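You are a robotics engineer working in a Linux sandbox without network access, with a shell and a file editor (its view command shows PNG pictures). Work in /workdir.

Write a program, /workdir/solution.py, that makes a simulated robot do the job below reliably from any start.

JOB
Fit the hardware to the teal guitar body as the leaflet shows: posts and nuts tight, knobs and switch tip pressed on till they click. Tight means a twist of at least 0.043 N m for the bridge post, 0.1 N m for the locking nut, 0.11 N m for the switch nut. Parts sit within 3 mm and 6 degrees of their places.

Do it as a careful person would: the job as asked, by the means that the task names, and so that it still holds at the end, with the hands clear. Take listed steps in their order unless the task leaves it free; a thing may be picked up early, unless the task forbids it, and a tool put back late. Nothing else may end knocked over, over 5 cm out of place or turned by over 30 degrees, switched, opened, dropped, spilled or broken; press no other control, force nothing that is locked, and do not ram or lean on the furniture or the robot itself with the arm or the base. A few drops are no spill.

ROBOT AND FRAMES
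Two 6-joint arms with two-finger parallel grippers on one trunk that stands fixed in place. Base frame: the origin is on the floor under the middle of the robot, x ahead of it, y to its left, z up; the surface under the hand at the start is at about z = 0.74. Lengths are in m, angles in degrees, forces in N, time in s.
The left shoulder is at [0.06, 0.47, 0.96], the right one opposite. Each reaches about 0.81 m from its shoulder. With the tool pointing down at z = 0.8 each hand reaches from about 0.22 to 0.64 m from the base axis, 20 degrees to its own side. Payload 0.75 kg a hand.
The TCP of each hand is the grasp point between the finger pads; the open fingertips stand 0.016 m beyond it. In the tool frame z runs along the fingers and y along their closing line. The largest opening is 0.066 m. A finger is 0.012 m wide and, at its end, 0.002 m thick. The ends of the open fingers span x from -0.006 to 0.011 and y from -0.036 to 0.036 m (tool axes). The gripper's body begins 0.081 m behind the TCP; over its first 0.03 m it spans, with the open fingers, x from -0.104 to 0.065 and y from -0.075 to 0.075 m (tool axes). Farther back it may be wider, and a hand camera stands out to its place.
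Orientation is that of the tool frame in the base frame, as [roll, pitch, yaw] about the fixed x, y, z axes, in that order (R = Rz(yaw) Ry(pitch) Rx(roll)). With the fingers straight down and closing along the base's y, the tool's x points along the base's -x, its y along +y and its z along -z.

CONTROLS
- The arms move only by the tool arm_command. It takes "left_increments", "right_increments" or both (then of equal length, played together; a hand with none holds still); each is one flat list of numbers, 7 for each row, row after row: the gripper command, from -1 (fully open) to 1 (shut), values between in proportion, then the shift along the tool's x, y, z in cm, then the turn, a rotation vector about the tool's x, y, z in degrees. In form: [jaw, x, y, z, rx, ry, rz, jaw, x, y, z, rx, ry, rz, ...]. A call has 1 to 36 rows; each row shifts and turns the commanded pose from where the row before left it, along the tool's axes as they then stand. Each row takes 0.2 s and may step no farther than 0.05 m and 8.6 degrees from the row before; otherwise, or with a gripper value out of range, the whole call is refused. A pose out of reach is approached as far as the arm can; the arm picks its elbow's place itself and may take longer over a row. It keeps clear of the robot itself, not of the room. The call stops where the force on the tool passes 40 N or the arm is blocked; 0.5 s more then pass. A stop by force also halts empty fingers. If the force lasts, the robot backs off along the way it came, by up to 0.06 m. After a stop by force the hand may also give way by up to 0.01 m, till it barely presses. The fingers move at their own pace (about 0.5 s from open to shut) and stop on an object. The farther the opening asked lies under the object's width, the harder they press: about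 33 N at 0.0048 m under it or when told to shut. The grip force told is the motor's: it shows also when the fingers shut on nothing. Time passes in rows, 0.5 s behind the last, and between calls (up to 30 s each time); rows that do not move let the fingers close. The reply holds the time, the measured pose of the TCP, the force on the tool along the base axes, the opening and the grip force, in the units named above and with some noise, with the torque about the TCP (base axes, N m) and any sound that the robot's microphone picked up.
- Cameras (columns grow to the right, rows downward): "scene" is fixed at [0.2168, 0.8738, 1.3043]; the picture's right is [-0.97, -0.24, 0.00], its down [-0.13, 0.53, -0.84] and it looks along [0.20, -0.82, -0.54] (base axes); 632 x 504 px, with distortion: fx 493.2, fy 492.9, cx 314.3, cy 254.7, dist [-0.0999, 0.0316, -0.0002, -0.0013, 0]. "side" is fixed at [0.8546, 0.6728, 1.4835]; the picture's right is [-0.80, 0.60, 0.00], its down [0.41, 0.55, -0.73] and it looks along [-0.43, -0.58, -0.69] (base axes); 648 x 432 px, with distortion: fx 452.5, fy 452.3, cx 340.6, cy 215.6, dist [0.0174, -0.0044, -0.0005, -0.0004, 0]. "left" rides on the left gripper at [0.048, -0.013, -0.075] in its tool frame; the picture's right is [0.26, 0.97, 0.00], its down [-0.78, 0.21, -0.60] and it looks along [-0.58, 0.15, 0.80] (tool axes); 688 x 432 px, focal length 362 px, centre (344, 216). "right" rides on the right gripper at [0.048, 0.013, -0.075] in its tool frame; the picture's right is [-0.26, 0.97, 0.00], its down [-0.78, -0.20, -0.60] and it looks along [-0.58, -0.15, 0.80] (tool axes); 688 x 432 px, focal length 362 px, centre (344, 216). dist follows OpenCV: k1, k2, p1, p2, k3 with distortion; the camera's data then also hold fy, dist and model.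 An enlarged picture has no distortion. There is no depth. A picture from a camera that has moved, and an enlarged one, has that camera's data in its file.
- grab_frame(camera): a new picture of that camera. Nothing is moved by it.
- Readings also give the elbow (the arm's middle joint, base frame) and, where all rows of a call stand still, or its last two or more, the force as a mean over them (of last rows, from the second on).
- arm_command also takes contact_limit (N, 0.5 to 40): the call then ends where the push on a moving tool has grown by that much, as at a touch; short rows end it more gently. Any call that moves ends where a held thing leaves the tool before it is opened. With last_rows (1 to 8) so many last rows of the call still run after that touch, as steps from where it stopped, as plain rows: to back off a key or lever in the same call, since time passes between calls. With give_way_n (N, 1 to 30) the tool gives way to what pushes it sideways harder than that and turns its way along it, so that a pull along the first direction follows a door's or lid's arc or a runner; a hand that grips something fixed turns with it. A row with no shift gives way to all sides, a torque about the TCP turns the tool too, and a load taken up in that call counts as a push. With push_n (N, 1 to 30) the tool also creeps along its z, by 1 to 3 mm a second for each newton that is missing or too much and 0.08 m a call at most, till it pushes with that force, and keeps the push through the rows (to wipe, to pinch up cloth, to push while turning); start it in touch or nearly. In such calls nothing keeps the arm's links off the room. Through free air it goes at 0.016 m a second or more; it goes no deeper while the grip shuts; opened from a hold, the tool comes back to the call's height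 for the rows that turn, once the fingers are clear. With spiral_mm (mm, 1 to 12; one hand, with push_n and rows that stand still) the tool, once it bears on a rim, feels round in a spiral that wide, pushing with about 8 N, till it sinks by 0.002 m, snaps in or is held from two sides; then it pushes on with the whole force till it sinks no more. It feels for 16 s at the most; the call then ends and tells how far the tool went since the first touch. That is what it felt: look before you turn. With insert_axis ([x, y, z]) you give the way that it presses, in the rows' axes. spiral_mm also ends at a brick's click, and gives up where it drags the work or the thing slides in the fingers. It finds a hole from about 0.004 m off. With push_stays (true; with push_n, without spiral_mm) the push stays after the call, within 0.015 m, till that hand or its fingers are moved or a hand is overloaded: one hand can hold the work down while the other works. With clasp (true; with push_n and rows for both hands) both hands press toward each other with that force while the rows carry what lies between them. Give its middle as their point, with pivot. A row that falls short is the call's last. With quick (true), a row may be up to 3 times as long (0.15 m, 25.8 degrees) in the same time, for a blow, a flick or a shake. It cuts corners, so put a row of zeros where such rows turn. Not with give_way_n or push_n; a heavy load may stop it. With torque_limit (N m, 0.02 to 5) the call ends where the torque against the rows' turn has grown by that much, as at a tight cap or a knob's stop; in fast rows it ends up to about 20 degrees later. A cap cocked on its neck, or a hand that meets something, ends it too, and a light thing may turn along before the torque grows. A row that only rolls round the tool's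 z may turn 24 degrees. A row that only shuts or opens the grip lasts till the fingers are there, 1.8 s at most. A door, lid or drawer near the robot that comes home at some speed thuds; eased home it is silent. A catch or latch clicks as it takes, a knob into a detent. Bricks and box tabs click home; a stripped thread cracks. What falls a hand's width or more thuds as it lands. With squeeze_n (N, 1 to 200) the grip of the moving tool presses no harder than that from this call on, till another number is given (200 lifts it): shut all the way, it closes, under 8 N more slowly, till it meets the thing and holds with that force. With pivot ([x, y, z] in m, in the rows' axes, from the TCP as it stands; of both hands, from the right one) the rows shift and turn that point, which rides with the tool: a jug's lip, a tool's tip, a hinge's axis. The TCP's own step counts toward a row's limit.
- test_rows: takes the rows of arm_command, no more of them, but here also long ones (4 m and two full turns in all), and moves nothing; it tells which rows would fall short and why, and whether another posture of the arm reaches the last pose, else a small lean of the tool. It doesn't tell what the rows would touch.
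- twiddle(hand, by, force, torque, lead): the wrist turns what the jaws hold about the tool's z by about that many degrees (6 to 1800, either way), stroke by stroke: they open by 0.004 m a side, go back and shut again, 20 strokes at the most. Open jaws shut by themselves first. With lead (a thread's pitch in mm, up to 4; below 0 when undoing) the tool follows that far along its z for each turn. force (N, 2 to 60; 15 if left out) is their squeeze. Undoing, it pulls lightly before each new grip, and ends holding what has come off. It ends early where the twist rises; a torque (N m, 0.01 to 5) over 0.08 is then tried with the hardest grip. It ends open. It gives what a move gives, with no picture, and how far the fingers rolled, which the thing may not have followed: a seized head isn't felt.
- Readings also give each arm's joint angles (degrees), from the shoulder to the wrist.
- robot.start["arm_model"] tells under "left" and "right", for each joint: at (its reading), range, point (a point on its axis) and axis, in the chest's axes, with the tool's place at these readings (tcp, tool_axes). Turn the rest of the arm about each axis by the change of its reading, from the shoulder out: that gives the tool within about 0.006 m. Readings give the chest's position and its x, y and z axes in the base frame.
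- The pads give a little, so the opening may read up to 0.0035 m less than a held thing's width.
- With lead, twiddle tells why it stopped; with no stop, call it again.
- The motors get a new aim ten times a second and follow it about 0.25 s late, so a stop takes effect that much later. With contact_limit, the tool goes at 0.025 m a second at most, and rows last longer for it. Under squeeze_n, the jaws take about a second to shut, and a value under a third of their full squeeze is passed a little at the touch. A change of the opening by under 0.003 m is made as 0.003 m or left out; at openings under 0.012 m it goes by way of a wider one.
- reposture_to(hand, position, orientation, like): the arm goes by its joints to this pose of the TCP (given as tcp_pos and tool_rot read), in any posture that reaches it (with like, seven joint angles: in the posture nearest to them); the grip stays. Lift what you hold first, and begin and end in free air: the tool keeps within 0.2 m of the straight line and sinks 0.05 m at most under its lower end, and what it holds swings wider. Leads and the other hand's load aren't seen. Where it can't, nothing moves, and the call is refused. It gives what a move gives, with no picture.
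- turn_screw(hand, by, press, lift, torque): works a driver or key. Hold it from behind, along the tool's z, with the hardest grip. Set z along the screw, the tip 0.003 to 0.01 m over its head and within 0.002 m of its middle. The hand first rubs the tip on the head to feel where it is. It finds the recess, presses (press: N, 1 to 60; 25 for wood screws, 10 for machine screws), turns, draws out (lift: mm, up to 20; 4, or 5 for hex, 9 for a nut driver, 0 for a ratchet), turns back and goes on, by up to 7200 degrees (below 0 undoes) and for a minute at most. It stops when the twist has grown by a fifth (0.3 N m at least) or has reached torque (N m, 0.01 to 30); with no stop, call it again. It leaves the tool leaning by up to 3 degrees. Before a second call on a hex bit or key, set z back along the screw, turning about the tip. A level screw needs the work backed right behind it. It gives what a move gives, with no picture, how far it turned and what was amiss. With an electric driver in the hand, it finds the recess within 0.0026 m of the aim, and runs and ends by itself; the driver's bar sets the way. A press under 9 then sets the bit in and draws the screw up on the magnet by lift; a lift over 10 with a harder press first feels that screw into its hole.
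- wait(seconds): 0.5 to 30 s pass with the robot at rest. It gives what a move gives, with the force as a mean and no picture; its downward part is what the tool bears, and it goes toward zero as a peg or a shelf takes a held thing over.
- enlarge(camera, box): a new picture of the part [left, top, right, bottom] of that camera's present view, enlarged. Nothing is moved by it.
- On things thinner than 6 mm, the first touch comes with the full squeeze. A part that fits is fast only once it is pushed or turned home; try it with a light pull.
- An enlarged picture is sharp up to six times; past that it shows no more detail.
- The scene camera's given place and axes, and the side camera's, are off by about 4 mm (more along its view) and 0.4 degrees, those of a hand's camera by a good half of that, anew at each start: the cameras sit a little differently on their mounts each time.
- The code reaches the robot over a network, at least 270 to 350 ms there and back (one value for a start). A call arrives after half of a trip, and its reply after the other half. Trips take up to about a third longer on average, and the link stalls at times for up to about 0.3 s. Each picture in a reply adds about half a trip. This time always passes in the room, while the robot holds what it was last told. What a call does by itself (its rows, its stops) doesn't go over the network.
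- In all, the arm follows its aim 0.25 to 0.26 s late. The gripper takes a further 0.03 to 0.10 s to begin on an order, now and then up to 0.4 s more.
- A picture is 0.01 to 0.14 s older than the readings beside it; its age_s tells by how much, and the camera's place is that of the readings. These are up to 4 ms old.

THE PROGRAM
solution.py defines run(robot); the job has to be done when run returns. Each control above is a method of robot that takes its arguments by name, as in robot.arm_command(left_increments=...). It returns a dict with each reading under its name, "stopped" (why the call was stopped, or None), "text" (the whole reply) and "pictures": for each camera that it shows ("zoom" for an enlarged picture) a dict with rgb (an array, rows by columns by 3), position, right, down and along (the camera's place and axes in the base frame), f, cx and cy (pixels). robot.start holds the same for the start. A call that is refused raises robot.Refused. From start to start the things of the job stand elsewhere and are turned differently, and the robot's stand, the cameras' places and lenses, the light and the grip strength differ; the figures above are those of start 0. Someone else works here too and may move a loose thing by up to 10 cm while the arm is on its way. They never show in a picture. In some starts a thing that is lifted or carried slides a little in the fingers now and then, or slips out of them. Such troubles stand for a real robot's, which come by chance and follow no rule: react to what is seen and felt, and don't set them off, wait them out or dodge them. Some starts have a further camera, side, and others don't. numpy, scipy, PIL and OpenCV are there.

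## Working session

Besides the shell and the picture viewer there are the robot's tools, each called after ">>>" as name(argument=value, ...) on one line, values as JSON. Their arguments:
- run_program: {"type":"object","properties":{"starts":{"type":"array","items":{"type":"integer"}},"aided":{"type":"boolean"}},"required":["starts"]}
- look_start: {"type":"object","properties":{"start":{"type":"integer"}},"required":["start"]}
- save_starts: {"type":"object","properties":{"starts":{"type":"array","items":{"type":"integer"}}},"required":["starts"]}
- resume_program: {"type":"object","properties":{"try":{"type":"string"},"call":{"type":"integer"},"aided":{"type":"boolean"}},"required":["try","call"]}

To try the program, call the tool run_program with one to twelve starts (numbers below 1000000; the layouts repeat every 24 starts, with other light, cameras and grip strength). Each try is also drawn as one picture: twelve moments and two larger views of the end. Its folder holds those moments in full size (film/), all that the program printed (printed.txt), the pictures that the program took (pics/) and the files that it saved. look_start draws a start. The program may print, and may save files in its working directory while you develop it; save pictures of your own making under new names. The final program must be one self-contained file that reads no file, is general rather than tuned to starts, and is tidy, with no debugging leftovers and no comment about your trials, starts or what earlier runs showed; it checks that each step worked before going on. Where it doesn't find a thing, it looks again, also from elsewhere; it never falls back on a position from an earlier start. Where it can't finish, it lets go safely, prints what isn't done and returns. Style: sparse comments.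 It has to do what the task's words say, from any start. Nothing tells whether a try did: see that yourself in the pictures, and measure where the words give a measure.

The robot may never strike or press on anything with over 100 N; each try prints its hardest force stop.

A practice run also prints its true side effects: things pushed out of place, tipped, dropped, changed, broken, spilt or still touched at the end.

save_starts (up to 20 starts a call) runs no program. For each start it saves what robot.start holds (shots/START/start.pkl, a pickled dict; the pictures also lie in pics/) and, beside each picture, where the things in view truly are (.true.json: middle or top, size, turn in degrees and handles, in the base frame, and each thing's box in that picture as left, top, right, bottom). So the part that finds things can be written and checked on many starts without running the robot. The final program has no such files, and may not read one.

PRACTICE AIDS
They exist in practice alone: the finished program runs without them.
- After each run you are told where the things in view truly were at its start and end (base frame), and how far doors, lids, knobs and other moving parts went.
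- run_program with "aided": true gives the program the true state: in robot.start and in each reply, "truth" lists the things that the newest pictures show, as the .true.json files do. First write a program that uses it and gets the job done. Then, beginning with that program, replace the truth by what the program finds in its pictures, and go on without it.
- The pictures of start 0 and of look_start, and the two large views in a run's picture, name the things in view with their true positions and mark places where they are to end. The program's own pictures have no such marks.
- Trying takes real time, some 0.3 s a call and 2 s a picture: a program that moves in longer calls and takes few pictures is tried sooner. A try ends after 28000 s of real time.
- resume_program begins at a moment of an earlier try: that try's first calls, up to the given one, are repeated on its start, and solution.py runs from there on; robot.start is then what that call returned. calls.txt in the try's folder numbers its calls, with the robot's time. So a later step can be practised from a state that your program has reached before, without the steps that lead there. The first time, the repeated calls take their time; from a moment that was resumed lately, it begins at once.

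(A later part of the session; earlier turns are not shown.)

```bash
cd /workdir; wc -l src/*.py; cat src/p9_skills.py
```

```text
   420 src/p1_core.py
   271 src/p2_vision.py
   100 src/p3_models.py
   161 src/p4_calibrate.py
   227 src/p5_world.py
   136 src/p6_motion.py
   356 src/p7_find.py
   270 src/p8_plan.py
   433 src/p9_skills.py
   162 src/pA_job.py
  2536 total


# ---------------------------------------------------------------- taking up

def descent(tool):
    """Straight down, but along the fingers' faces."""
    return unit(tool.R[:, 1] * tool.R[2, 1] - UP)


def lowest_fingertip(tool, opening):
    return min((tool @ corners)[:, 2].min() for corners in both_fingers(blade(0), opening))


def clearance(part, tool):
    """How far the hand has to back off to have its fingertips above a part."""
    return max((part.pose @ part.kind.shape.corners)[:, 2].max() - lowest_fingertip(tool, part.width), 0) + 2 * MM


def roomy_opening(obstacles, width, tools):
    """The widest opening that the fingers have room for in all these poses, with a margin."""
    snug = min(finger_gap(obstacles, obstacles.close, tools, width).min() - 0.3 * MM, 0.5 * MM)
    for gap in (7 * MM, 5.5 * MM, 4 * MM):
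        if finger_gap(obstacles, obstacles.near, tools, width + 2 * gap).min() > snug:
            return min(width + 2 * gap, WIDE)
    return width + 5.5 * MM


def home(arm, point, goal, way, gate, tolerance, beyond=1.):
    """Brings a point of the tool along way to goal or so far beyond, having it on line by the time that it is gate short of it."""
    for step in range(16):
        miss = goal - arm.tool() @ point
        left, aside = miss @ way, miss - way * (miss @ way)
        slack = max(1, step / 5)
        lined_up = norm(aside) < tolerance * slack or gate > 0 and left < gate - 2.5 * MM
        if -beyond < left / slack < 0.7 * MM and lined_up:
            return
        ahead = min(left, left / 2 + 2 * MM, 7 * MM) if lined_up else min(left - gate, (left - gate) / 2 + 1.5 * MM, 7 * MM)
        arm.nudge(point, aside + way * ahead, way, give=1.5 * MM / slack ** 2)
        strain, miss = arm.strain(), goal - arm.tool() @ point
        if strain @ way > 2.5 * MM and -beyond < miss @ way < 2 * MM:
            return
        if strain @ way > 6 * MM:
            require(arm.force @ way > -4, 'something is in the way')
            arm.reset()
        elif norm(np.cross(strain, way)) > 3.5 * MM:
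            arm.relax()
            if norm(miss) < 2.5 * MM:
                return
    raise Trouble('the hand did not get there')


def set_yaw(arm, pose, tolerance):
    line(arm, pose)
    for _ in range(3):
        if abs(rotvec(pose.R @ arm.tool().R.T)[2]) > rad(tolerance):
            line(arm, pose)


def spot(arm, part, reach, height):
    """Looks for a part within reach of where it should lie and about so far off its height; gives its pose and the match."""
    shape, found = part.kind.shape, []
    picture, ways = arm.look(part.middle(), shape.radius + 0.012), level_freedom(3.5 * MM, height, 6)
    ray = unit(part.middle() - picture.pose.p)
    for model in [shape] + ([] if part.kind.round else [Drawn(shape.curves[0])]):
        slid = slide(picture, model, part.pose, reach, max(0.45 * MM, shape.radius / 70))[1]
        for pose in [part.pose] + [slid + ray * k * height for k in (0, -2, 2)]:
            pose, match, _ = fit([picture], model, pose, ways, (1, 0.7, 0.5, 0.3, 0.2), pivot=part.middle(pose))
            found.append((pose, match - 0.15 * (model is not shape) - 10 * norm(pose.p - part.pose.p)))
    return max(found, key=lambda f: f[1])


def holding(arm, part):
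    return min(part.width, part.kind.width) - 5 * MM < arm.opening < part.width + 3 * MM


def centred(part, grip, share=1., slip=0.):
    """A part's pose in the tool's frame once the fingers have centred it and by that share squared it up, after a slip along its length."""
    y, k = np.array([0, 1., 0]), abs(grip.R[1]).argmax()
    if part.kind.round:
        lengthwise = grip.axis * grip.axis[1]
        pinch, facing = part.middle(grip), unit(lengthwise if k == 2 else y - lengthwise)
    else:
        pinch, facing = part.pinch + (slip, 0, 0), grip.R[:, k] * np.sign(grip.R[1, k])
        if part.across:
            rim = resample(part.kind.shape.curves[0] * MM, MM)[0]
            walls = rim[np.argsort(abs(rim[:, 0] - pinch[0]))[:12], 1]
            pinch[1] += share * ((walls.max() + walls.min()) / 2 - pinch[1])
            facing = grip.R[:, 1] * np.sign(grip.R[1, 1])
        grip += grip.R[:, 0] * -slip
        pinch = grip @ pinch
    swing = np.cross(facing, y)
    return grip.turned(turn(share * unit(swing) * np.arcsin(min(norm(swing), 1))), pinch) + -y * pinch[1]


def check_load(arm):
    """Measures how the part sits between the fingers."""
    part, shape = arm.held, arm.held.kind.shape
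    require(holding(arm, part), 'the %s is not in the hand' % part.kind.name)
    picture = arm.look(part.middle(arm.tool() @ part.grip), shape.radius + 0.008, at_load=True)
    (x, y, z), pivot, loose = picture.tool.R.T, picture.tool @ (PAD - UP * 3 * MM), 5 if part.askew else 1
    ways = freedom(('shift', x, 2 * MM), ('shift', y, 0.5 * MM * loose), ('shift', z, 1.5 * MM),
                   ('turn', x, 0.8 * loose), ('turn', y, 4), ('turn', z, 0.4 * loose))
    found = []

    def consider(pose, doubt):
        pose, match, _ = fit([picture], shape, pose, ways, (2, 1.4) * part.askew + (1, 0.7, 0.5, 0.3, 0.2), pivot=pivot)
        found.append((pose, match - doubt * (1 if match > 0.5 else 2.5)))
        found.sort(key=lambda f: -f[1])

    for share in (0, 0.35, 0.7, 1) if part.askew else (1,):
        consider(picture.tool @ centred(part, part.grip, share), 0)
    for swing, slip in itertools.product((0, -12, 12, -25, 25, -45, 45), (0,) if part.kind.round else (0, -0.016, 0.016, -0.03, 0.03)):
        if found[0][1] < (0.45 if slip else 0.55):
            pose = (picture.tool @ centred(part, part.grip, 1, slip)).turned(turn(y * rad(swing)), pivot)
            moved, ray = slide(picture, shape, pose, 0.008)[1].p - pose.p, unit(pose.p - picture.pose.p)
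            consider(pose + (moved - y * (moved @ y) - ray * (moved @ ray)), abs(swing) / 400 + abs(slip) + 0.03)
    pose = found[0][0]
    if part.kind.round and len(part.kind.sides) == 1:
        consider(pose @ part.kind.over, 0.07)
    for slip in () if part.kind.round else np.array([-10, -6.5, -3, 3, 6.5, 10]) * MM:
        consider(pose + pose.R[:, 0] * slip, 0.02 + 3 * abs(slip))
    pose, match = found[0]
    part.grip = picture.tool.inv @ pose if match > 0.33 else centred(part, part.grip)
    part.pinch = part.grip.inv @ (PAD - UP * 3 * MM)
    return match


def pick(world, part, arm, stance, hand, width):
    part.pose, part.width, part.pinch = stance, width, hand @ PAD
    part.askew, part.across = bool(part.kind is GUARDS or abs(hand.R[:, 1]).max() < 0.999), abs(hand.R[1, 1]) > 0.4
    goal = stance @ hand
    way, gate, obstacles = descent(goal), clearance(part, goal), world.obstacles(part)
    approach(arm, goal + way * -(gate + 0.02), world.obstacles(), roomy_opening(obstacles, width, goal[None]))
    gaps = [finger_gap(o, o.close, goal[None], opening)[0] for o, opening in ((obstacles, width), (world.obstacles(), width + 6 * MM))]
    shallow, flush = gate < 5.5 * MM, gate < 7 * MM and min(gaps) < 1.2 * MM
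    try:
        (pose, match), fresh, part.just_seen = spot(arm, part, 0.008, 1.8 * MM), part.just_seen, False
        if match > 0.33 and norm(part.middle(pose) - part.middle()) < 6 * MM:
            part.pose, goal = pose, pose @ hand
        else:
            world.vain_grasps.append(part.middle())
            require(fresh and match > 0.2, 'the %s is not where it was' % part.kind.name)
        set_yaw(arm, goal + way * -(gate + 6 * MM), 3)
        deeper = goal.axis * (2 * MM, 2 * MM, 0) + way * MM * (shallow and not flush)
        home(arm, PAD, goal @ PAD + deeper, way, gate, 1.2 * MM, 1.6 * MM)
        if flush:
            touch_down(arm, goal.R)
        arm.grip(0., squeeze_n=part.kind.squeeze)
        if not holding(arm, part):
            world.vain_grasps.append(part.middle())
            raise Trouble('the fingers missed the %s' % part.kind.name)
        arm.held, part.grip = part, centred(part, arm.tool().inv @ part.pose, not part.askew)
        part.width = arm.opening + MM if part.askew and not part.kind.round else width
    finally:
        part.lose()
    line(arm, arm.tool() + UP * 0.03, 0)
    check_load(arm)


# ---------------------------------------------------------------- setting down

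def let_go(arm, obstacles):
    if norm(arm.strain()) > 2 * MM:
        arm.relax()
    part, tool = arm.held, arm.tool()
    arm.grip(roomy_opening(obstacles, part.width, tool[None]))
    arm.held, part.pose = None, tool @ part.grip


def back_off(arm, part):
    tool = arm.tool()
    line(arm, tool + descent(tool) * -(clearance(part, tool) + 0.018), 0, 4 * MM)


def aim_by(world, arm, place, goal):
    """Goes to where the place's marks show past the load; gives by how much they stand off where they were thought to be."""
    obstacles = world.obstacles()
    X = np.vstack([(pose @ shape.edges(UP, 2 * MM)[0])[::2] for shape, pose in place.marks] or [place.pose.p])
    steps = np.arange(-60, 61, 10) * MM
    shifts = np.array(list(itertools.product(steps, steps, place.clear + np.array([12, 22, 35, 55]) * MM)))
    shifts = shifts[arm.room(arm.solve(goal + shifts)) > 2]
    require(len(shifts), 'the place is out of reach')
    poses = Pose(goal.p + shifts, np.tile(goal.R, (len(shifts), 1, 1)))
    shown = in_view(arm, poses, X, 4 * MM).mean(1) * bool(place.marks)
    cramped = np.clip(0.008 - obstacles.hand_gap(poses, arm.opening, arm.load()), 0, 1)
    approach(arm, poses[(norm(shifts, axis=1) + 20 * cramped - 0.15 * np.minimum(shown, 0.9)).argmin()], obstacles)
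    offsets, ways = [], level_freedom(3 * MM, MM)
    for shape, pose in place.marks:
        points = pose @ shape.edges(UP, MM)[0]
        picture = arm.look(points.mean(0), norm(points - points.mean(0), axis=1).max() + 0.008)
        fits = [fit([picture], shape, start, ways) for start in (pose, slide(picture, shape, pose, 3 * MM)[1])]
        fits.append(fit([picture], shape, slide(picture, shape, pose, 3.5 * MM, 0.2 * MM, 0.5 * MM)[1], ways, (0.3, 0.2, 0.15)))
        found, match, shown = max(fits, key=lambda f: f[1] - 30 * norm(f[0].p - pose.p))
        if match > 0.45 and match * shown > 0.16 and norm(found.p - pose.p) < 4 * MM:
            offsets.append(found.p - pose.p)
    offset = np.mean(offsets or [np.zeros(3)], 0)
    if place.marks and not world.body_checked and (not offsets or norm(offset[:2]) > 2.8 * MM):
        follow_body(world, arm)
        raise Trouble('the place does not show where it should be')
    return offset


def sink(arm, point, goal, guided=0.):
    """Lowers a point of the tool toward goal till it meets something; from the height guided above goal on it follows its guide."""
    for step in range(20):
        miss, load = goal - arm.tool() @ point, -arm.strain()[2]
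        if miss[2] > -0.4 * MM or load > MM * (1 if arm.force[2] > 5 else 2):
            break
        down = min(-miss[2] + 0.3 * MM, 2.5 * MM if step < 2 or load > MM else 5 * MM)
        arm.nudge(point, miss * (1, 1, 0) * (load < MM and -miss[2] > guided) - UP * down, -UP, 0)


def bear(arm, point, R, force):
    """Pushes straight down with a point of the tool, giving way to the sides and keeping the tool's axes at R."""
    pose = Pose(arm.tool() @ point - R @ point - UP * MM * np.sign(force), R)
    require(not arm.move([arm.reach(pose)], push=force)['stopped'], 'the hand was stopped')


def touch_down(arm, R):
    """Lets the fingertips down till they rest on something."""
    before = arm.tool() @ PAD
    bear(arm, PAD, R, 2)
    if (before - arm.tool() @ PAD)[2] > 1.5 * MM:
        bear(arm, PAD, R, 2)


def settle(arm, point, goal, R):
    """Lets the load find its way down a guide under a light push; returns how far above goal it stays."""
    miss, idle = arm.tool() @ point - goal, 0
    while miss[2] > 0.8 * MM and norm(miss[:2]) < 4 * MM and idle < 2:
        bear(arm, point, R, 2 + 2.5 * idle)
        before, miss = miss, arm.tool() @ point - goal
        idle = idle + 1 if before[2] - miss[2] < 0.6 * MM else 0
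    return miss[2]


def stir(arm, point, goal):
    """Circles the hand about the wrist while its load bears on a rim; returns whether the load then dropped."""
    rest, start, wrist = arm.aim, arm.tool() @ point, arm.skeleton(arm.aim)[1]
    aim, centre, here = arm.forward(rest), np.zeros(3), start
    lever = aim @ point - wrist
    for half in range(8):
        angles = 180 * half + np.arange(30, 181, 30.)
        shifts = centre + heading(angles) * (2 + angles[:, None] / 200) * MM
        poses = aim.turned(turn(np.cross(lever, shifts) / (lever @ lever) + np.outer(np.sin(rad(0.7 * angles)), UP * rad(1))), wrist)
        require(not arm.play(arm.inverse(poses + (aim @ point + shifts - poses @ point)))['stopped'], 'the hand was stopped')
        before, here = here, arm.tool() @ point
        centre += (goal - (before + here) / 2) * (0.7, 0.7, 0)
        if here[2] < start[2] - 1.3 * MM or norm((here - goal)[:2]) > 3 * MM:
            break
    arm.play([arm.inverse(aim + (here - start) * (1, 1, 0))] * 2)
    return (arm.tool() @ point)[2] < start[2] - MM


def put(world, arm, place, rng):
    """Sets the held part on its place, or on its guide as far as it slides; the fingers stay shut."""
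    part, kind, obstacles = arm.held, arm.held.kind, world.obstacles()
    cost = rate_place(arm, obstacles, kind, place, part.hold())[:, 0]
    require(np.isfinite(cost.min()), 'the %s cannot be set down as it is held' % kind.name)
    stance, grip = stances(kind, place.pose)[cost.argmin()], part.grip
    for attempt in range(4):
        offset = aim_by(world, arm, place, stance @ part.grip.inv)
        check_load(arm)
        require(norm(part.middle(part.grip) - part.middle(grip)) < 3 * MM and angle_between(part.grip.axis, grip.axis) < 7,
                'the %s has shifted in the fingers' % kind.name)
        goal = (stance + offset + heading(rng.uniform(0, 360)) * attempt * 0.3 * MM) @ part.grip.inv
        point = goal.inv @ (place.pose.p + (goal @ part.grip).p - stance.p)
        fingers = max(-finger_gap(obstacles, obstacles.close, goal[None], part.width)[0], 0)
        goal += UP * fingers * (not place.entry)
        bottom = goal @ point
        set_yaw(arm, goal + UP * (place.clear + 9 * MM), 3 if kind.round or not place.entry else 0.6)
        if place.clear > place.entry:
            home(arm, point, bottom + UP * (place.clear + 2 * MM), -UP, 0, 1.5 * MM)
        home(arm, point, bottom + UP * (place.entry + 1.5 * MM), -UP, 0, 0.55 * MM if place.entry else 2 * MM)
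        world.body_checked = False
        if not place.entry:
            sink(arm, point, bottom - UP * MM)
            return offset
        low = place.start - 1.5 * MM if place.finish else fingers
        sink(arm, point, bottom + UP * low, place.entry - low - 2 * MM)
        left = settle(arm, point, bottom + UP * low, goal.R)
        for _ in range(2):
            if left > 2.5 * MM and place.finish != 'screw' and stir(arm, point, bottom):
                left = settle(arm, point, bottom + UP * low, goal.R)
            else:
                break
        if left < (3.7 + attempt if place.finish == 'screw' else 2.5) * MM and norm((arm.tool() @ point - bottom)[:2]) < 3.5 * MM:
            return offset
        lift_off(arm, place)
    raise Trouble('the %s does not go onto its place' % kind.name)


def lift_off(arm, place):
    """Draws the held part straight up off its guide."""
    arm.relax()
    lowest = (arm.tool() @ arm.load()[0])[:, 2].min()
    line(arm, arm.tool() + UP * max(place.pose.p[2] + place.clear + 0.012 - lowest, 5 * MM), 0, 4 * MM)


def restful_axes(part):
    """The hand's axes that bring a held part nearest to a sound rest; an overturned flat part then topples toward its base."""
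    R = hand_axes(0, *np.array(list(itertools.product(np.arange(-45, 46, 5.), repeat=2))).T)
    attitude, incline = R @ part.grip.R, angle_between(R[..., 2], -UP)
    tilt, slope = angle_between(attitude[..., 2], UP), deg(np.arcsin(np.clip(abs(attitude[:, 2, 0]), 0, 1)))
    badness = abs(tilt[:, None] - part.kind.rests).min(1) + 3 * slope * (not part.kind.round) + 0.1 * incline
    return R[(badness + 999 * (incline > 52)).argmin()]


def lay_down(world, arm):
    """Lays the held part down on a free spot nearby that is within easy reach."""
    part, obstacles, found = arm.held, world.obstacles(), []
    for R in about(2, rad(np.arange(0, 360, 30))) @ restful_axes(part):
        tool = Pose(R=R)
        pose = tool @ part.grip
        lowest = min((tool @ arm.load()[0])[:, 2].min(), lowest_fingertip(tool, part.width + 8 * MM))
        for spare in (0.024, 0.012, 0.004):
            spots = free_spots(world, obstacles, part.kind.shape, pose + -part.middle(pose), spare)[::7]
            if len(spots):
                tools = Pose(spots - (*part.middle(pose)[:2], lowest - MM), np.tile(R, (len(spots), 1, 1)))
                qs = arm.solve(tools)
                badness = norm(tools.p - arm.tool().p, axis=1) + 2 * np.maximum(norm((spots - arm.shoulder)[:, :2], axis=1) - 0.52, 0)
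                badness += np.clip(1 - arm.room(qs) / 8, 0, 9) + (abs(qs[:, 3]) > rad(95)) + 0.001 / spare + 0.02 * abs(qs[:, 5] - arm.q[5])
                badness += obstacles.gap(obstacles.wide, tools, np.vstack([HAND, *both_fingers(FINGER[8:], part.width + 8 * MM)])) < 3 * MM
                found.append((badness.min(), tools[badness.argmin()]))
    goal = min(found, key=lambda f: f[0])[1]
    approach(arm, goal + UP * 0.02, obstacles)
    sink(arm, PAD, goal @ PAD - UP * MM)
    let_go(arm, obstacles)
    back_off(arm, part)
    part.lose()


# ---------------------------------------------------------------- pressing and screwing

def press(arm, seat, clicks):
    """Pushes the held part down till more than so many clicks have been heard; returns whether they have."""
    point, R = arm.held.grip.p, arm.tool().R
    for force in np.arange(6, 27, 2.5):
        if arm.bot.clicks == clicks and (arm.tool() @ point)[2] > seat.pose.p[2] - 3 * MM:
            bear(arm, point, R, force)
    arm.relax()
    return arm.bot.clicks > clicks


def revolve(arm, tool, axis, angles, rise=0., push=0.):
    """Swings the hand through the pose tool turned clockwise by each angle round the upright through the point axis."""
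    poses = tool.turned(about(2, -rad(angles)), axis) + np.outer(rise - PITCH * angles / 360, UP)
    require(not arm.move(arm.solve(poses), push=push)['stopped'], 'the hand was stopped')


def start_thread(world, arm, axis):
    """Turns the held part under a push; if the thread then holds it against a pull, returns the angle."""
    obstacles, qs = world.obstacles(), arm.solve(arm.tool().turned(about(2, -rad(np.arange(5, 300, 5))), axis))
    gaps = finger_gap(obstacles, obstacles.close, arm.tool(qs), arm.held.width)
    arc = 5 * np.cumprod((arm.room(qs) > 1) & (gaps > -MM)).sum()
    revolve(arm, arm.tool(), axis, np.arange(0, arc + 1, 7.5), -0.5 * MM, 3)
    before = arm.tool()
    bear(arm, PAD, before.R, -3)
    caught = arm.tool().p[2] - before.p[2] < 2.2 * MM
    arm.relax()
    return arc if caught else None


def best_stroke(world, part, pose, haste):
    """The arm, the hand's pose relative to the part's place and the angle for a sound stroke, the longer the more haste."""
    obstacles, kind, holds, found = world.obstacles(part), part.kind, Holds(part.kind.holds.group(), slack=0), []
    for arm in world.bot.arms:
        cost, q = rate(arm, obstacles, kind, pose, holds)
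        cost, arc = cost[:360 // SPIN], arcs(cost, q)[:360 // SPIN]
        lean = angle_between(holds.hands.axis, -UP)
        badness = np.where(arc > 0, haste / np.maximum(arc, 1) + holds.costs + 0.3 * cost + (lean / 40) ** 2, np.inf)
        spin, g = np.unravel_index(badness.argmin(), badness.shape)
        found.append((badness[spin, g], arm, (squared(kind, pose) @ kind.spins[spin] @ holds.hands[g]) + -pose.p, arc[spin, g]))
    badness, *stroke = min(found, key=lambda f: f[0])
    require(np.isfinite(badness), 'the %s cannot be turned' % kind.name)
    return stroke


def stroke(arm, part, seat, axis, arc, idle):
    """Turns the gripped part by up to arc and counts the twists that stand well over what is asked; returns the angle."""
    tool, done, due = arm.tool(), 0, 360 * seat.start / PITCH
    core = tool.inv @ part.middle()
    while done < arc and part.twists < 3 and holding(arm, part) and norm((arm.tool() @ core - axis)[:2]) < (3 if part.twists else 4.5) * MM:
        piece = min(arc - done, 100, max(10 if part.twists else 20, due - 220 - part.turned))
        revolve(arm, tool, axis, done + np.linspace(0, piece, 2 + int(piece / 8))[1:], push=3 * (part.turned < 60))
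        done, part.turned = done + piece, part.turned + piece
        if part.turned < due - 200:
            idle.append(arm.torque[2])
        else:
            part.twists += holding(arm, part) and arm.torque[2] > np.clip(np.median(idle), 0.05, 0.1) + max(0.8 * seat.twist, 0.07)
    return done


def screw(world, part, seat):
    """Turns a part down its thread, stroke by stroke, till it has three times been felt to be tight."""
    def height():
        return max(seat.start - PITCH * part.turned / 360, 0)

    resumed, part.worked, due = part.worked, True, 360 * seat.start / PITCH
    if resumed:
        follow_body(world, world.bot.nearer(part.pose.p))
    axis = np.r_[part.pose.p[:2], seat.pose.p[2]]
    arm, hand, arc = best_stroke(world, part, Pose(axis), 250 if height() > 0.5 * MM else 50)
    opening = roomy_opening(world.obstacles(part), part.width, (hand + axis).turned(about(2, -rad(np.arange(0, arc, 7.5))), axis) + UP * 4 * MM)
    part.pose = Pose(axis + UP * height())
    way, gate = descent(hand), clearance(part, hand + part.pose.p) + 1.5 * MM
    approach(arm, hand + (part.pose.p - way * (gate + 0.014)), world.obstacles(), opening)
    shown = not resumed or shows_at(arm, part)
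    axis[:2], idle, misses, most = part.pose.p[:2], [0.06], 0, max(due, part.turned) + 3 * 360
    while shown:
        part.pose = Pose(axis + UP * max(height() - 1.5 * MM, 0))
        home(arm, PAD, hand @ PAD + part.pose.p, way, gate, 1.3 * MM, 1.3 * MM)
        arm.grip(0., squeeze_n=part.kind.squeeze)
        done, gate = stroke(arm, part, seat, axis, arc, idle), 0
        arm.grip(opening)
        misses = 0 if done else misses + 1
        if part.twists >= 3 or misses > 2 or part.turned > most:
            break
        revolve(arm, hand + part.pose.p, axis, np.r_[done, np.arange(done, 0, -7.5), 0], 4 * MM)
    part.fitted = part.twists >= 3
    part.pose = Pose(axis + UP * height() * (not part.fitted))
    back_off(arm, part)
    if not (shown and shows_at(arm, part) or part.fitted):
        part.lose()
    require(part.fitted, 'the %s does not get tight' % part.kind.name)


def shows_at(arm, part):
    """Whether a part shows in the pose that it should have; takes the pose that it shows in."""
    pose, match = spot(arm, part, 0.005, 0.3 * MM)
    if match > 0.36:
        part.pose = pose
    return match > 0.36
```

```bash
cd /workdir; cat src/pA_job.py; cat src/p1_core.py
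```

```text
# ---------------------------------------------------------------- the job

def seats(world):
    """Each kind with its place on the body, in the order of the leaflet."""
    def at(place, z=0., yaw=0.):
        return world.body @ Pose((np.array(place) + (0, 0, z)) * MM, about(2, rad(yaw)))

    for place in BUSHINGS:
        yield POSTS, Place(at(place, -5), 8, [(BUSHING, at(place))], 'screw', 4.5, 0.043)
    for place in STUDS:
        yield SPACERS, Place(at(place), 25, [(STUD, at(place))])
    yield TAILPIECES, Place(at(np.mean(STUDS, 0), 8), 17, [(Above(STUD, 9), at(place)) for place in STUDS])
    for place in STUDS:
        yield NUTS, Place(at(place, 19), 6, [(Above(STUD, 20), at(place))], 'screw', 5, 0.1)
    yield BRIDGES, Place(at(np.mean(BUSHINGS, 0), 7), 10, [(Above(POST, 10), at(place, -5)) for place in BUSHINGS])
    for place in CAVITIES:
        yield PICKUPS, Place(at(place, -11), 11, [(CAVITY, at(place))])
    for pose in [part.pose for part in world.parts if part.kind is PICKUPS]:
        yield RINGS, Place(pose + UP * 11 * MM, 15, [(PICKUP, pose)])
    yield GUARDS, Place(at(np.mean(GUARD_PINS, 0), 8, -90), 7.2, [(GUARD_PIN, at(place)) for place in GUARD_PINS])
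    for place in SWITCHES:
        yield WASHERS, Place(at(place), 7, [(SWITCH, at(place))], clear=21)
        yield SWITCH_NUTS, Place(at(place, 1.8), 6, [(Above(SWITCH, 3), at(place))], 'screw', 5.6, 0.11, clear=19.2)
    for place in POTS:
        yield KNOBS, Place(at(place, 3), 10, [(POT, at(place))], 'press', 3)
    for place in SWITCHES:
        yield TIPS, Place(at(place, 13), 8, [(Group((SWITCH, (0, 0, 0)), (SWITCH_NUT, (0, 0, 1.8))), at(place))], 'press', 5.8)


def sits(part, pose):
    """Whether a part lies in this pose."""
    poses = stances(part.kind, pose)
    turns = deg(norm(rotvec(poses.R @ part.pose.R.T), axis=1))
    tilts = angle_between(poses.axis, part.pose.axis) if part.kind.round else turns
    return ((tilts < 4) & (norm(poses.p - part.pose.p, axis=1) < 2 * MM)).any()


def on_thread(part, seat):
    """If a part stands on its thread, about how many degrees it has been turned down."""
    offset = part.middle() - part.middle(seat.pose)
    upright = angle_between(stances(part.kind, part.pose).axis, UP).min() < 12
    if seat.finish == 'screw' and upright and norm(offset[:2]) < 3 * MM and offset[2] < seat.start + 2.5 * MM:
        return 360 * max(seat.start - offset[2], 0) / PITCH


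def set_down(world, arm, place, is_seat, rng):
    """Puts the held part on a place, presses it home or starts it on its thread, lets go and looks at it."""
    part, clicks = arm.held, world.bot.clicks
    pose = place.pose + put(world, arm, place, rng)
    if place.finish == 'screw':
        part.turned, part.twists, part.worked = start_thread(world, arm, pose.p), 0, False
    if place.finish == 'press':
        part.fitted = press(arm, place, clicks)
    if place.finish and not part.fitted and part.turned is None:
        lift_off(arm, place)
        raise Trouble('the %s did not catch' % part.kind.name)
    let_go(arm, world.obstacles())
    poses = stances(part.kind, pose + UP * place.start * (place.finish == 'screw'))
    part.pose = poses[norm(rotvec(poses.R @ part.pose.R.T), axis=1).argmin()]
    back_off(arm, part)
    if place.finish == 'screw':
        part.pose = pose + UP * place.start
    elif shows_at(arm, part):
        part.fitted |= is_seat and sits(part, pose)
    elif not part.fitted:
        part.lose()


def advance(world, kind, seat, rng, daring):
    """Takes one step toward having a part of this kind on its seat; returns whether one is there."""
    parts = [part for part in world.parts if part.kind is kind and not part.fitted]
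    for arm in world.bot.arms:
        if arm.held:
            part, place = arm.held, plan_place(world, arm, seat, rng)
            if place is None:
                lay_down(world, arm)
            else:
                set_down(world, arm, place, place is seat, rng)
            return part.fitted
    for part in sorted(parts, key=lambda part: (part.turned is None, part.moved == 0, part.pose is None)):
        if part.pose is None:
            search(world, part)
            part.turned = on_thread(part, seat) if part.patience > 0 else None
            part.patience -= 1
        if part.turned is not None:
            screw(world, part, seat)
        elif not seat.finish and sits(part, seat.pose):
            part.fitted = True
        else:
            take = plan_take(world, part, seat, rng, daring + 0.15 * max(part.moved - 2, 0))
            if take is None:
                continue
            part.moved += 1
            pick(world, part, *take)
        return part.fitted
    for part in parts:
        part.lose()
    raise Trouble('there is no way to take the %s' % kind.name)


def fit_part(world, step, rng):
    """Does a step of the leaflet, by as many moves as it takes."""
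    failures = 0
    for _ in range(45):
        kind, seat = next(itertools.islice(seats(world), step, None))
        try:
            if advance(world, kind, seat, rng, 0.2 * failures):
                return
        except Trouble as trouble:
            failures += 1
            print('%s; trying again' % trouble)
            recover(world)
            if failures > 11:
                break
    raise Trouble('the %s is not fitted' % kind.name)


def recover(world):
    """Takes stock of the hands and lifts them clear."""
    for arm in world.bot.arms:
        if abs(arm.q - PARK).max() > 0.1:
            arm.reset()
            if arm.held:
                arm.held.stopover, arm.held.patience = None, arm.held.patience - 1
            if arm.held and not holding(arm, arm.held):
                arm.held.last, arm.held = arm.tool() @ arm.held.grip, None
            if not arm.held and arm.jaw == 1:
                arm.grip(min(arm.opening + 8 * MM, WIDE))
            arm.move(arm.reach(arm.tool() + np.outer(np.arange(1, 9), UP * 4 * MM)))


def withdraw(world):
    """Lays down what is still held and takes both hands clear."""
    for arm in world.bot.arms * 2:
        try:
            if arm.held:
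                lay_down(world, arm)
            if abs(arm.q - PARK).max() > 0.1:
                travel(arm, PARK, world.obstacles())
        except Trouble:
            recover(world)


def run(robot):
    bot, rng, world = Bot(robot), np.random.default_rng(0), None
    for _ in range(2):
        try:
            world = world or survey(bot)
        except Trouble as trouble:
            print(trouble)
    if world is None:
        print('Not done: nothing is fitted.')
        return
    try:
        for step in range(len(world.parts)):
            fit_part(world, step, rng)
        print('All parts are fitted.')
    except Trouble as trouble:
        print('Not done: %s. Left over: %s.' % (trouble, ', '.join(part.kind.name for part in world.parts if not part.fitted)))
    withdraw(world)
"""Fits the hardware to the teal guitar body in the order of the leaflet."""
import itertools

import cv2
import numpy as np
from scipy.sparse import coo_matrix
from scipy.sparse.csgraph import connected_components
from scipy.spatial.distance import cdist
from scipy.spatial.transform import Rotation

MM = 0.001
UP = np.array([0., 0., 1.])
JOINTS = [0, 1, 3, 4, 5, 6]
WIDE = 0.066
BENCH = 0.74
rad, deg, norm = np.radians, np.degrees, np.linalg.norm


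class Trouble(Exception):
    """A step did not work and may be tried again."""


def require(condition, complaint):
    if not condition:
        raise Trouble(complaint)


# ---------------------------------------------------------------- geometry

def unit(v):
    v = np.asarray(v, float)
    return v / np.maximum(norm(v, axis=-1, keepdims=True), 1e-12)


def turn(v):
    return Rotation.from_rotvec(v).as_matrix()


def rotvec(R):
    return Rotation.from_matrix(R).as_rotvec()


def about(k, angle):
    c, s = np.cos(angle), np.sin(angle)
    i, j = (k + 1) % 3, (k + 2) % 3
    R = np.zeros(np.shape(angle) + (3, 3))
    R[..., k, k], R[..., i, i], R[..., j, j], R[..., j, i], R[..., i, j] = 1, c, c, s, -s
    return R


def flip(R):
    return np.swapaxes(R, -1, -2)


def apply(R, v):
    return (R @ np.asarray(v, float)[..., None])[..., 0]


def square(M):
    U, _, V = np.linalg.svd(M)
    return U @ V


def heading(a):
    return about(2, rad(a))[..., 0]


def bearing(v):
    return deg(np.arctan2(v[..., 1], v[..., 0]))


def wrap(a):
    return (a + 180) % 360 - 180


def angle_between(a, b):
    return deg(np.arccos(np.clip(np.sum(unit(a) * unit(b), -1), -1, 1)))


def hand_axes(yaw=0., lean=0., roll=0.):
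    """Fingers down and swung forward by lean, the camera looking toward the bearing yaw."""
    return about(2, rad(yaw)) @ about(0, rad(roll)) @ about(1, rad(180 - np.asarray(lean, float)))


class Pose:
    def __init__(self, p=(0, 0, 0), R=np.eye(3)):
        self.p, self.R = np.array(p, float), np.array(R, float)

    def __matmul__(self, other):
        if isinstance(other, Pose):
            return Pose(self.p + apply(self.R, other.p), self.R @ other.R)
        return self.p + apply(self.R, other)

    def __add__(self, shift):
        return Pose(self.p + shift, self.R)

    def __getitem__(self, i):
        shape = np.broadcast_shapes(self.p.shape[:-1], self.R.shape[:-2])
        return Pose(np.broadcast_to(self.p, shape + (3,))[i], np.broadcast_to(self.R, shape + (3, 3))[i])

    @property
    def inv(self):
        return Pose(-apply(flip(self.R), self.p), flip(self.R))

    @property
    def axis(self):
        return self.R[..., 2]

    def turned(self, R, point):
        return Pose(point + apply(R, self.p - point), R @ self.R)


# ---------------------------------------------------------------- pictures

def gradients(rgb):
    gx, gy = (cv2.Sobel(rgb, cv2.CV_32F, *d, scale=1 / 8) for d in ((1, 0), (0, 1)))
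    return np.dstack([cv2.transform(a * b, np.full((1, 3), 1 / 3)) for a, b in ((gx, gx), (gx, gy), (gy, gy))])


class Picture:
    copies = {}

    def __init__(self, rgb, f, centre, pose):
        self.rgb, self.f, self.c, self.pose = rgb, f, np.array(centre, float), pose
        self.fingers, self.levels = [], {}

    def project(self, X):
        c = (np.asarray(X) - self.pose.p) @ self.pose.R
        return c[..., :2] / np.maximum(c[..., 2:], 1e-4) * self.f + self.c

    def ray(self, uv):
        uv = (np.asarray(uv, float) - self.c) / self.f
        return np.concatenate([uv, np.ones_like(uv[..., :1])], -1) @ self.pose.R.T

    def on_level(self, uv, z):
        d = self.ray(uv)
        return self.pose.p + d * (z - self.pose.p[2]) / np.minimum(d[..., 2:], -1e-3)

    def grain(self, X):
        """Size of a pixel at X."""
        return max((X - self.pose.p) @ self.pose.axis, 0.02) / self.f

    def free(self):
        """Mask of what the fingers leave in view."""
        if 'free' not in self.levels:
            mask = np.zeros(self.rgb.shape[:2], np.uint8)
            mask[2:-2, 2:-2] = 1
            for corners in self.fingers:
                uv = np.clip(corners[:, :2] / np.maximum(corners[:, 2:], 5 * MM) * self.f + self.c, -3e4, 3e4)
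                cv2.fillConvexPoly(mask, cv2.convexHull(uv.astype(np.int32)), 0)
            self.levels['free'] = mask
        return self.levels['free']

    def sees(self, X):
        uv = np.round(self.project(X)).astype(int)
        h, w = self.rgb.shape[:2]
        return self.free()[np.clip(uv[..., 1], 0, h - 1), np.clip(uv[..., 0], 0, w - 1)] > 0

    def shrunk(self, factor):
        """A smaller copy that carries its colour gradients; the latest copies are kept."""
        key = self, max(0, int(round(2 * np.log2(factor))))
        small = self.copies.pop(key, None)
        if small is None:
            s = 2 ** (-key[1] / 2)
            whole = max(1, int(0.5 / s))
            rows, columns = np.array(self.rgb.shape[:2]) // whole
            coarse = cv2.resize(self.rgb[:rows * whole, :columns * whole].astype(np.float32), (columns, rows), interpolation=cv2.INTER_AREA)
            blurred, shift = cv2.GaussianBlur(coarse, (0, 0), 0.8 / s / whole), s * (whole - 1) / 2
            frame, size = np.array([[s * whole, 0, shift], [0, s * whole, shift]]), (int(self.rgb.shape[1] * s), int(self.rgb.shape[0] * s))
            small = Picture(cv2.warpAffine(blurred, frame, size, borderMode=cv2.BORDER_REPLICATE), self.f * s, self.c * s, None)
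            small.fingers, small.tensor = self.fingers, gradients(small.rgb)
            while sum(p.rgb.size for p in self.copies.values()) > 3e6 or len(self.copies) > 60:
                del self.copies[next(iter(self.copies))]
        small.pose, self.copies[key] = self.pose, small
        return small


# ---------------------------------------------------------------- arms

class Arm:
    LOW = rad([-120, -60, 22, -140, 12, -169])
    HIGH = rad([120, 70.5, 150, 140, 122, 169])
    STIFFNESS = np.array([245, 245, 245, 120, 140, 10])

    def __init__(self, bot, side):
        self.bot, self.side, self.sign = bot, side, 1 if side == 'right' else -1
        start = bot.robot.start
        model = start['arm_model'][side]
        points, q = np.array(model['point']), rad(model['at'])[JOINTS]
        self.shoulder = points[1] + start['chest position']
        upper = points[3] - points[1]
        self.links = norm(upper), norm(points[5] - points[3]), norm(model['tcp'] - points[5])
        self.crank = np.arctan2(upper @ heading(deg(self.sign * q[0])), upper[2]) - q[1]
        tool = Pose(np.add(model['tcp'], start['chest position']), square(np.array(model['tool_axes']).T))
        self.lens = tool.inv @ camera_pose(start['pictures'][side])
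        self.offset, self.mount = np.zeros(6), np.zeros(6)
        self.jaw, self.held = -1., None
        self.read(start)
        self.aim, self.bias = self.q.copy(), np.zeros((2, 6))

    def skeleton(self, q):
        swing = about(2, self.sign * q[..., 0])
        elbow = self.shoulder + self.links[0] * (swing @ about(1, q[..., 1] + self.crank))[..., 2]
        R = swing @ about(1, q[..., 1] + q[..., 2])
        wrist = elbow + self.links[1] * R[..., 2]
        R = R @ about(2, self.sign * q[..., 3]) @ about(1, q[..., 4]) @ about(2, self.sign * q[..., 5])
        return elbow, wrist, Pose(wrist + self.links[2] * R[..., 2], R)

    def forward(self, q):
        return self.skeleton(np.asarray(q))[2]

    def inverse(self, pose):
        a, b, c = self.links
        w = pose.p - c * pose.axis - self.shoulder
        swing, d = np.arctan2(w[..., 1], w[..., 0]), norm(w, axis=-1)
        bend = np.arccos(np.clip((d * d - a * a - b * b) / (2 * a * b), -1, 1))
        lift = np.arccos(w[..., 2] / d) - np.arctan2(b * np.sin(bend), a + b * np.cos(bend))
        M = flip(about(2, swing) @ about(1, lift + bend)) @ pose.R
        return np.stack([self.sign * swing, lift - self.crank, bend + self.crank,
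                         self.sign * np.arctan2(M[..., 1, 2], M[..., 0, 2]), np.arccos(np.clip(M[..., 2, 2], -1, 1)),
                         self.sign * np.arctan2(M[..., 2, 1], -M[..., 2, 0])], -1)

    def tool(self, q=None):
        """Where the tool truly is at these readings."""
        return self.forward((self.q if q is None else q) + self.offset)

    def solve(self, pose):
        return self.inverse(pose) - self.offset

    def reach(self, pose):
        """Like solve, but leans the tool about its fingertips by as much as keeps the elbow bent."""
        a, b, c = self.links
        for _ in range(3):
            wrist = pose.p - c * pose.axis - self.shoulder
            hinge = np.cross(pose.axis, unit(wrist))
            excess = norm(wrist, axis=-1, keepdims=True) - norm([a + b * np.cos(rad(26) - self.crank), b * np.sin(rad(26) - self.crank)])
            pose = pose.turned(turn(unit(hinge) * np.clip(excess / (c + PAD[2]), 0, 0.1)), pose @ PAD)
        return np.clip(self.solve(pose), self.LOW - rad(4), self.HIGH - rad(1))

    def room(self, q):
        """Degrees to the nearest joint limit, or about so many to where the wrist would meet the trunk."""
        reach = self.links[0] * np.sin(q[..., 1:2] + self.crank) + self.links[1] * np.sin(q[..., 1:2] + q[..., 2:3])
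        wrist = self.shoulder + reach * heading(deg(self.sign * q[..., 0]))
        return np.minimum(deg(np.minimum(q - self.LOW, self.HIGH - q).min(-1)), 500 * (norm(wrist[..., :2], axis=-1) - 0.18))

    def eye(self):
        return Pose(self.lens.p + self.mount[:3], turn(self.mount[3:]) @ self.lens.R)

    def jacobian(self, q):
        here, there = self.forward(q), self.forward(q + 1e-5 * np.eye(6))
        return np.c_[there.p - here.p, rotvec(there.R @ here.R.T)].T / 1e-5

    def leverage(self, q, point):
        """How each joint moves a point of the tool."""
        J = self.jacobian(q + self.offset)
        return J[:3] + np.cross(J[3:].T, self.tool(q).R @ point).T

    def read(self, reply):
        s = self.side
        q = rad(reply[s + '_joint angles'])[JOINTS]
        pose = self.forward(q)
        seen = Rotation.from_euler('xyz', reply[s + '_tool_rot'], degrees=True).as_matrix()
        weight = np.array([8, 8, 8, 1, 1, 1.])
        miss = np.r_[reply[s + '_tcp_pos'] - pose.p, rotvec(seen @ pose.R.T)]
        A = np.vstack([self.jacobian(q) * weight[:, None], np.eye(6)])
        self.q = q + np.linalg.lstsq(A, np.r_[miss * weight, np.zeros(6)], rcond=None)[0]
        self.opening, self.squeeze = reply[s + '_opening'], reply[s + '_grip_force']
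        self.force = np.array(reply.get(s + '_mean force', reply[s + '_contact_force']))
        self.torque = np.array(reply[s + '_torque'])

    def rows(self, path):
        """Tool increments along a list of joint aims; a number in the list sets the jaw's opening."""
        rows = []
        for q in path:
            if np.ndim(q) == 0:
                self.jaw = float(np.clip(1 - 2 * q / WIDE, -1, 1))
                continue
            n = 1
            while True:
                poses = self.forward(np.linspace(self.aim, q, n + 1))
                steps = poses[:-1].inv @ poses[1:]
                if norm(steps.p, axis=1).max() < (0.03 if self.held else 0.049) and deg(norm(rotvec(steps.R), axis=1)).max() < 8.5:
                    break
                n += 1
            rows += np.c_[np.full(n, self.jaw), steps.p * 100, deg(rotvec(steps.R))].tolist()
            self.aim = np.array(q)
        return rows

    def play(self, path, **options):
        rows = self.rows(path)
        for i in range(0, len(rows), 36):
            reply = self.bot.call('arm_command', **{self.side + '_increments': np.ravel(rows[i:i + 36]).tolist()}, **options)
            if reply['stopped'] or self.side + ' hand out of reach' in reply['text']:
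                self.jaw = rows[i:i + 36][-1][0]
                self.reset()
                break
        return reply

    def relax(self):
        """Takes the aim back, so that it just holds the arm where it is."""
        self.play([self.q + self.lags(self.q).mean(0)])

    def reset(self):
        """Like relax, by an absolute pose: the robot's aim drifts away from the sum of many increments."""
        self.bias = 0 * self.bias
        self.aim = self.q + self.lags(self.q).mean(0)
        pose = self.forward(self.aim)
        try:
            self.bot.call('reposture_to', hand=self.side, position=pose.p.tolist(), like=np.insert(deg(self.aim), 2, 0).tolist(),
                          orientation=Rotation.from_matrix(pose.R).as_euler('xyz', degrees=True).tolist())
        except self.bot.robot.Refused as refusal:
            print(refusal)

    def lags(self, q):
        """How far each joint's aim must lead to turn it down and to turn it up, for sag and friction."""
        reach = norm((self.skeleton(q)[1] - self.shoulder)[:2])
        sag = rad([0, -0.32 - 1.9 * reach, -0.55, 0, -0.12, 0])
        friction = rad([0.25, 0.42 + 0.85 * reach, 0.42, 0.14, 0.1, 0.33])
        return np.array([sag - friction, sag + friction]) + self.bias

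    def strain(self):
        """How far the aim lies beyond the tool, more than sag and friction account for."""
        lead = self.aim - self.q
        return self.jacobian(self.q)[:3] @ (lead - np.clip(lead, *self.lags(self.q)))

    def learn(self, before, gain):
        moved = np.array([self.q - before < -rad(0.08), self.q - before > rad(0.08)])
        miss = np.clip(self.aim - self.q - self.lags(self.q), -rad(0.5), rad(0.5)) * moved
        self.bias = self.bias + gain * (0.6 * miss + 0.4 * miss.sum(0))

    def move(self, goals, gain=0., rest=1, push=0.):
        """Goes through joint goals, aiming ahead of each and pushing straight down by push; a number among them sets the jaw's opening."""
        path, before, last, lead = [], self.q, self.q, self.aim - self.q
        for goal in goals:
            if np.ndim(goal):
                down, up = self.lags(goal)
                lead = np.where(abs(goal - last) < rad(0.03), np.clip(lead, down, up), np.where(goal > last, up, down))
                before, last, goal = last, goal, goal + lead - (push and push * self.leverage(goal, PAD)[2] / self.STIFFNESS)
            path.append(goal)
        reply = self.play(path + path[-1:] * rest)
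        if not reply['stopped']:
            self.learn(self.q - (last - before) * 3, gain)
        return reply

    def nudge(self, point, shift, way, gain=0.5, give=1.5 * MM):
        """Shifts a point of the tool without turning the aim, which keeps the robot's own solver steady.

        The three big joints are aimed through their dead bands; along way the point may miss by about give."""
        J = self.jacobian(self.aim)
        follow = np.vstack([np.eye(3), -np.linalg.solve(J[3:, 3:], J[3:, :3])])
        J = self.leverage(self.q, point)
        weight = (np.eye(3) - np.outer(way, way)) / (0.3 * MM) + np.outer(way, way) / give
        down, up = self.lags(self.q)[:, :3]
        lead = np.clip((self.aim - self.q)[:3], down, up)
        steps, best = np.arange(-60, 61) / 60 * (rad(2.2) + 4 * norm(shift)), np.zeros(3)
        for joints in ([0], [1, 2], [0], [1, 2]):
            aims = np.tile(best, (len(steps) ** len(joints), 1))
            aims[:, joints] = np.stack(np.meshgrid(*[steps] * len(joints)), -1).reshape(-1, len(joints))
            dq = aims @ follow.T
            dq[:, :3] = lead + aims - np.clip(lead + aims, down, up)
            doubt = (aims - dq[:, :3]) / (up - down) * (0.3 + 1.2 * (dq[:, :3] != 0))
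            best = aims[(np.sum(((dq @ J.T - shift) @ weight) ** 2, 1) + np.sum(doubt ** 2 * (0.5, 4, 1.5), 1)).argmin()]
        if best.any():
            before, aim = self.q, self.inverse(Pose(self.forward(self.aim + follow @ best).p, self.forward(self.aim).R))
            require(not self.play(np.linspace(self.aim, aim, 3 + int(norm(shift) / (3 * MM)))[1:])['stopped'], 'the hand was stopped')
            self.learn(before, gain)

    def grip(self, opening, **options):
        return self.play([opening, self.aim], **options)

    def look(self, at=None, half=0., at_load=False):
        """A picture from the hand camera, enlarged to half a height of half round the point at."""
        if at is None:
            data = self.bot.call('grab_frame', camera=self.side)['pictures'][self.side]
        else:
            c = (self.tool() @ self.eye()).inv @ at
            c[2] = max(c[2], 0.03)
            h = np.clip(half * 362 / c[2], 36, 215)
            w = h * 688 / 432
            u, v = np.clip(344 + 362 * c[0] / c[2], w, 688 - w), np.clip(216 + 362 * c[1] / c[2], h, 432 - h)
            box = [float(x) for x in (u - w, v - h, u + w, v + h)]
            data = self.bot.call('enlarge', camera=self.side, box=box)['pictures']['zoom']
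        self.q = self.inverse(camera_pose(data) @ self.lens.inv)
        picture = Picture(data['rgb'], data['f'], (data['cx'] - 0.5, data['cy'] - 0.5), None)
        picture.arm, picture.q, picture.opening, picture.fingers = self, self.q.copy(), self.opening, self.masks(not at_load)
        return self.place_picture(picture)

    def place_picture(self, picture):
        picture.tool = self.tool(picture.q)
        picture.pose = picture.tool @ self.eye()
        return picture

    def masks(self, load=True):
        """Corners of what stands in the camera's view, in its frame."""
        return [self.eye().inv @ corners for corners in finger_hulls(self.opening) + self.load() * load]

    def load(self):
        return [self.held.grip @ self.held.kind.shape.corners] if self.held else []


def camera_pose(data):
    return Pose(data['position'], square(np.array([data['right'], data['down'], data['along']]).T))


class Bot:
    def __init__(self, robot):
        self.robot, self.calls, self.clicks = robot, 0, 0
        self.left, self.right = self.arms = Arm(self, 'left'), Arm(self, 'right')

    def call(self, name, **arguments):
        reply = getattr(self.robot, name)(**arguments)
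        self.calls += 1
        self.clicks += any(sound in reply.get('text', '').partition('heard')[2] for sound in ('snap', 'click'))
        if 'clock' in reply:
            for arm in self.arms:
                arm.read(reply)
        return reply

    def nearer(self, X):
        return min(self.arms, key=lambda arm: norm(X - arm.shoulder))
```

```bash
cd /workdir; grep -n "trying again\|FAIL\|DONE\|STEP\|step" runs/033_start121/out.txt | tail -30 | cut -c1-220; echo; tail -40 runs/033_start142/out.txt | cut -c1-260; ls runs/033_start142 | head -30; tail -5 runs/033_start142/calls.txt | cut -c1-300; tail -5 runs/033_start142/printed.txt | cut -c1-300
```

```text
1877:[2271 4513s] RESULT SWITCH_NUTS FAILED 1645 

[988 1943s]    >> reposture_to stops so far: 1
[989 1943s]       aim_by 7s [-0.99  0.36 -0.27] s182
[990 1943s]       check_load 0s 0.5351 s183 grip [-0.12  0.24 15.92] axis [ 0.09 -0.01 -1.  ] q[45. 61. 33.  3. 92. 45.] open 37.4 sq 28
[990 1943s]     put TROUBLE the pickup has shifted in the fingers
[990 1943s]   set_down TROUBLE the pickup has shifted in the fingers
[991 1946s]    >> reposture_to stops so far: 1
[992 1949s]    >> arm_command stops so far: 1
[992 1949s]   recover 5s  
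[992 1949s]   plan_place 0s Place(P[ 435.2 -114.9  778.5] tilt 0.0 yaw 0.2) 
[993 1950s]    >> arm_command stops so far: 1
[993 1950s]         travel 2s  right q[46. 58. 37.  1. 88. 44.] open 37.4 sq 28
[994 1951s]    >> reposture_to stops so far: 1
[995 1951s]       aim_by 3s [-0.83  0.51 -0.3 ] s184
[996 1951s]       check_load 0s 0.5329 s185 grip [ 7.13 -0.16 23.25] axis [ 0.15 -0.01 -0.99] q[46. 58. 37.  1. 88. 45.] open 37.4 sq 28
[996 1951s]     put TROUBLE the pickup has shifted in the fingers
[996 1951s]   set_down TROUBLE the pickup has shifted in the fingers
[997 1954s]    >> reposture_to stops so far: 1
[998 1956s]    >> arm_command stops so far: 1
[998 1956s]   recover 5s  
[998 1956s]   plan_place 0s Place(P[ 435.2 -114.9  778.5] tilt 0.0 yaw 0.2) 
[999 1958s]    >> arm_command stops so far: 1
[999 1958s]         travel 2s  right q[45. 62. 29.  3. 95. 45.] open 37.4 sq 28
[1000 1959s]    >> reposture_to stops so far: 1
[1001 1959s]       aim_by 3s [-1.07  0.44 -0.6 ] s186
[1002 1959s]       check_load 0s 0.7506 s187 grip [-2.9  -0.32 21.97] axis [ 0.14 -0.01 -0.99] q[45. 63. 28.  3. 95. 45.] open 37.4 sq 28
[1002 1959s]     put TROUBLE the pickup has shifted in the fingers
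[1002 1959s]   set_down TROUBLE the pickup has shifted in the fingers
[1003 1962s]    >> reposture_to stops so far: 1
[1004 1964s]    >> arm_command stops so far: 1
[1004 1964s]   recover 5s  
[1004 1964s]   plan_place 0s  
[1005 1974s]    >> arm_command stops so far: 1
[1005 1974s]     travel 9s  right q[ 34.  21. 117.  10.  46.  54.] open 37.4 sq 28
[1006 1975s]    >> reposture_to stops so far: 1
[1007 1977s]    >> arm_command stops so far: 1
[1007 1977s]           nudge [ 0.92 -0.05 -2.5 ] got [ 2.42 -0.08 -1.41] strain [-1.3  -0.9  -0.85] F [0.5 1.  0.5]
[1008 1980s]    >> arm_command stops so far: 1
[1008 1980s]           nudge [-1.51  0.03 -2.5 ] got [-1.74 -0.84 -3.88] strain [-1.63 -0.5  -0.72] F [-0.2 -0.5 -0.2]
[1009 1982s]    >> arm_command stops so far: 1
[1009 1982s]           nudge [ 0.23  0.87 -5.  ] got [-0.44 -0.51 -6.71] strain [-1.57  0.5  -0.4 ] F [0.4 0.8 0.6]
calls.txt
film
film.png
log.pkl
out.txt
pics
printed.txt
s000_survey.jpg
s001_survey.jpg
s002_survey.jpg
s003_survey.jpg
s004_survey.jpg
s005_survey.jpg
s006_survey.jpg
s007_survey.jpg
s008_survey.jpg
s009_survey.jpg
s010_survey.jpg
s011_survey.jpg
s012_survey.jpg
s013_survey.jpg
s014_survey.jpg
s015_survey.jpg
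s016_survey.jpg
s017_survey.jpg
s018_survey.jpg
s019_survey.jpg
s020_survey.jpg
s021_survey.jpg
s022_survey.jpg
1005 1973.5 s arm_command
1006 1975.1 s reposture_to
1007 1977.4 s arm_command
1008 1980.2 s arm_command
1009 1981.8 s arm_command
the bridge post is not where it was; trying again
the arm was stopped on its way; trying again
the pickup has shifted in the fingers; trying again
the pickup has shifted in the fingers; trying again
the pickup has shifted in the fingers; trying again
```

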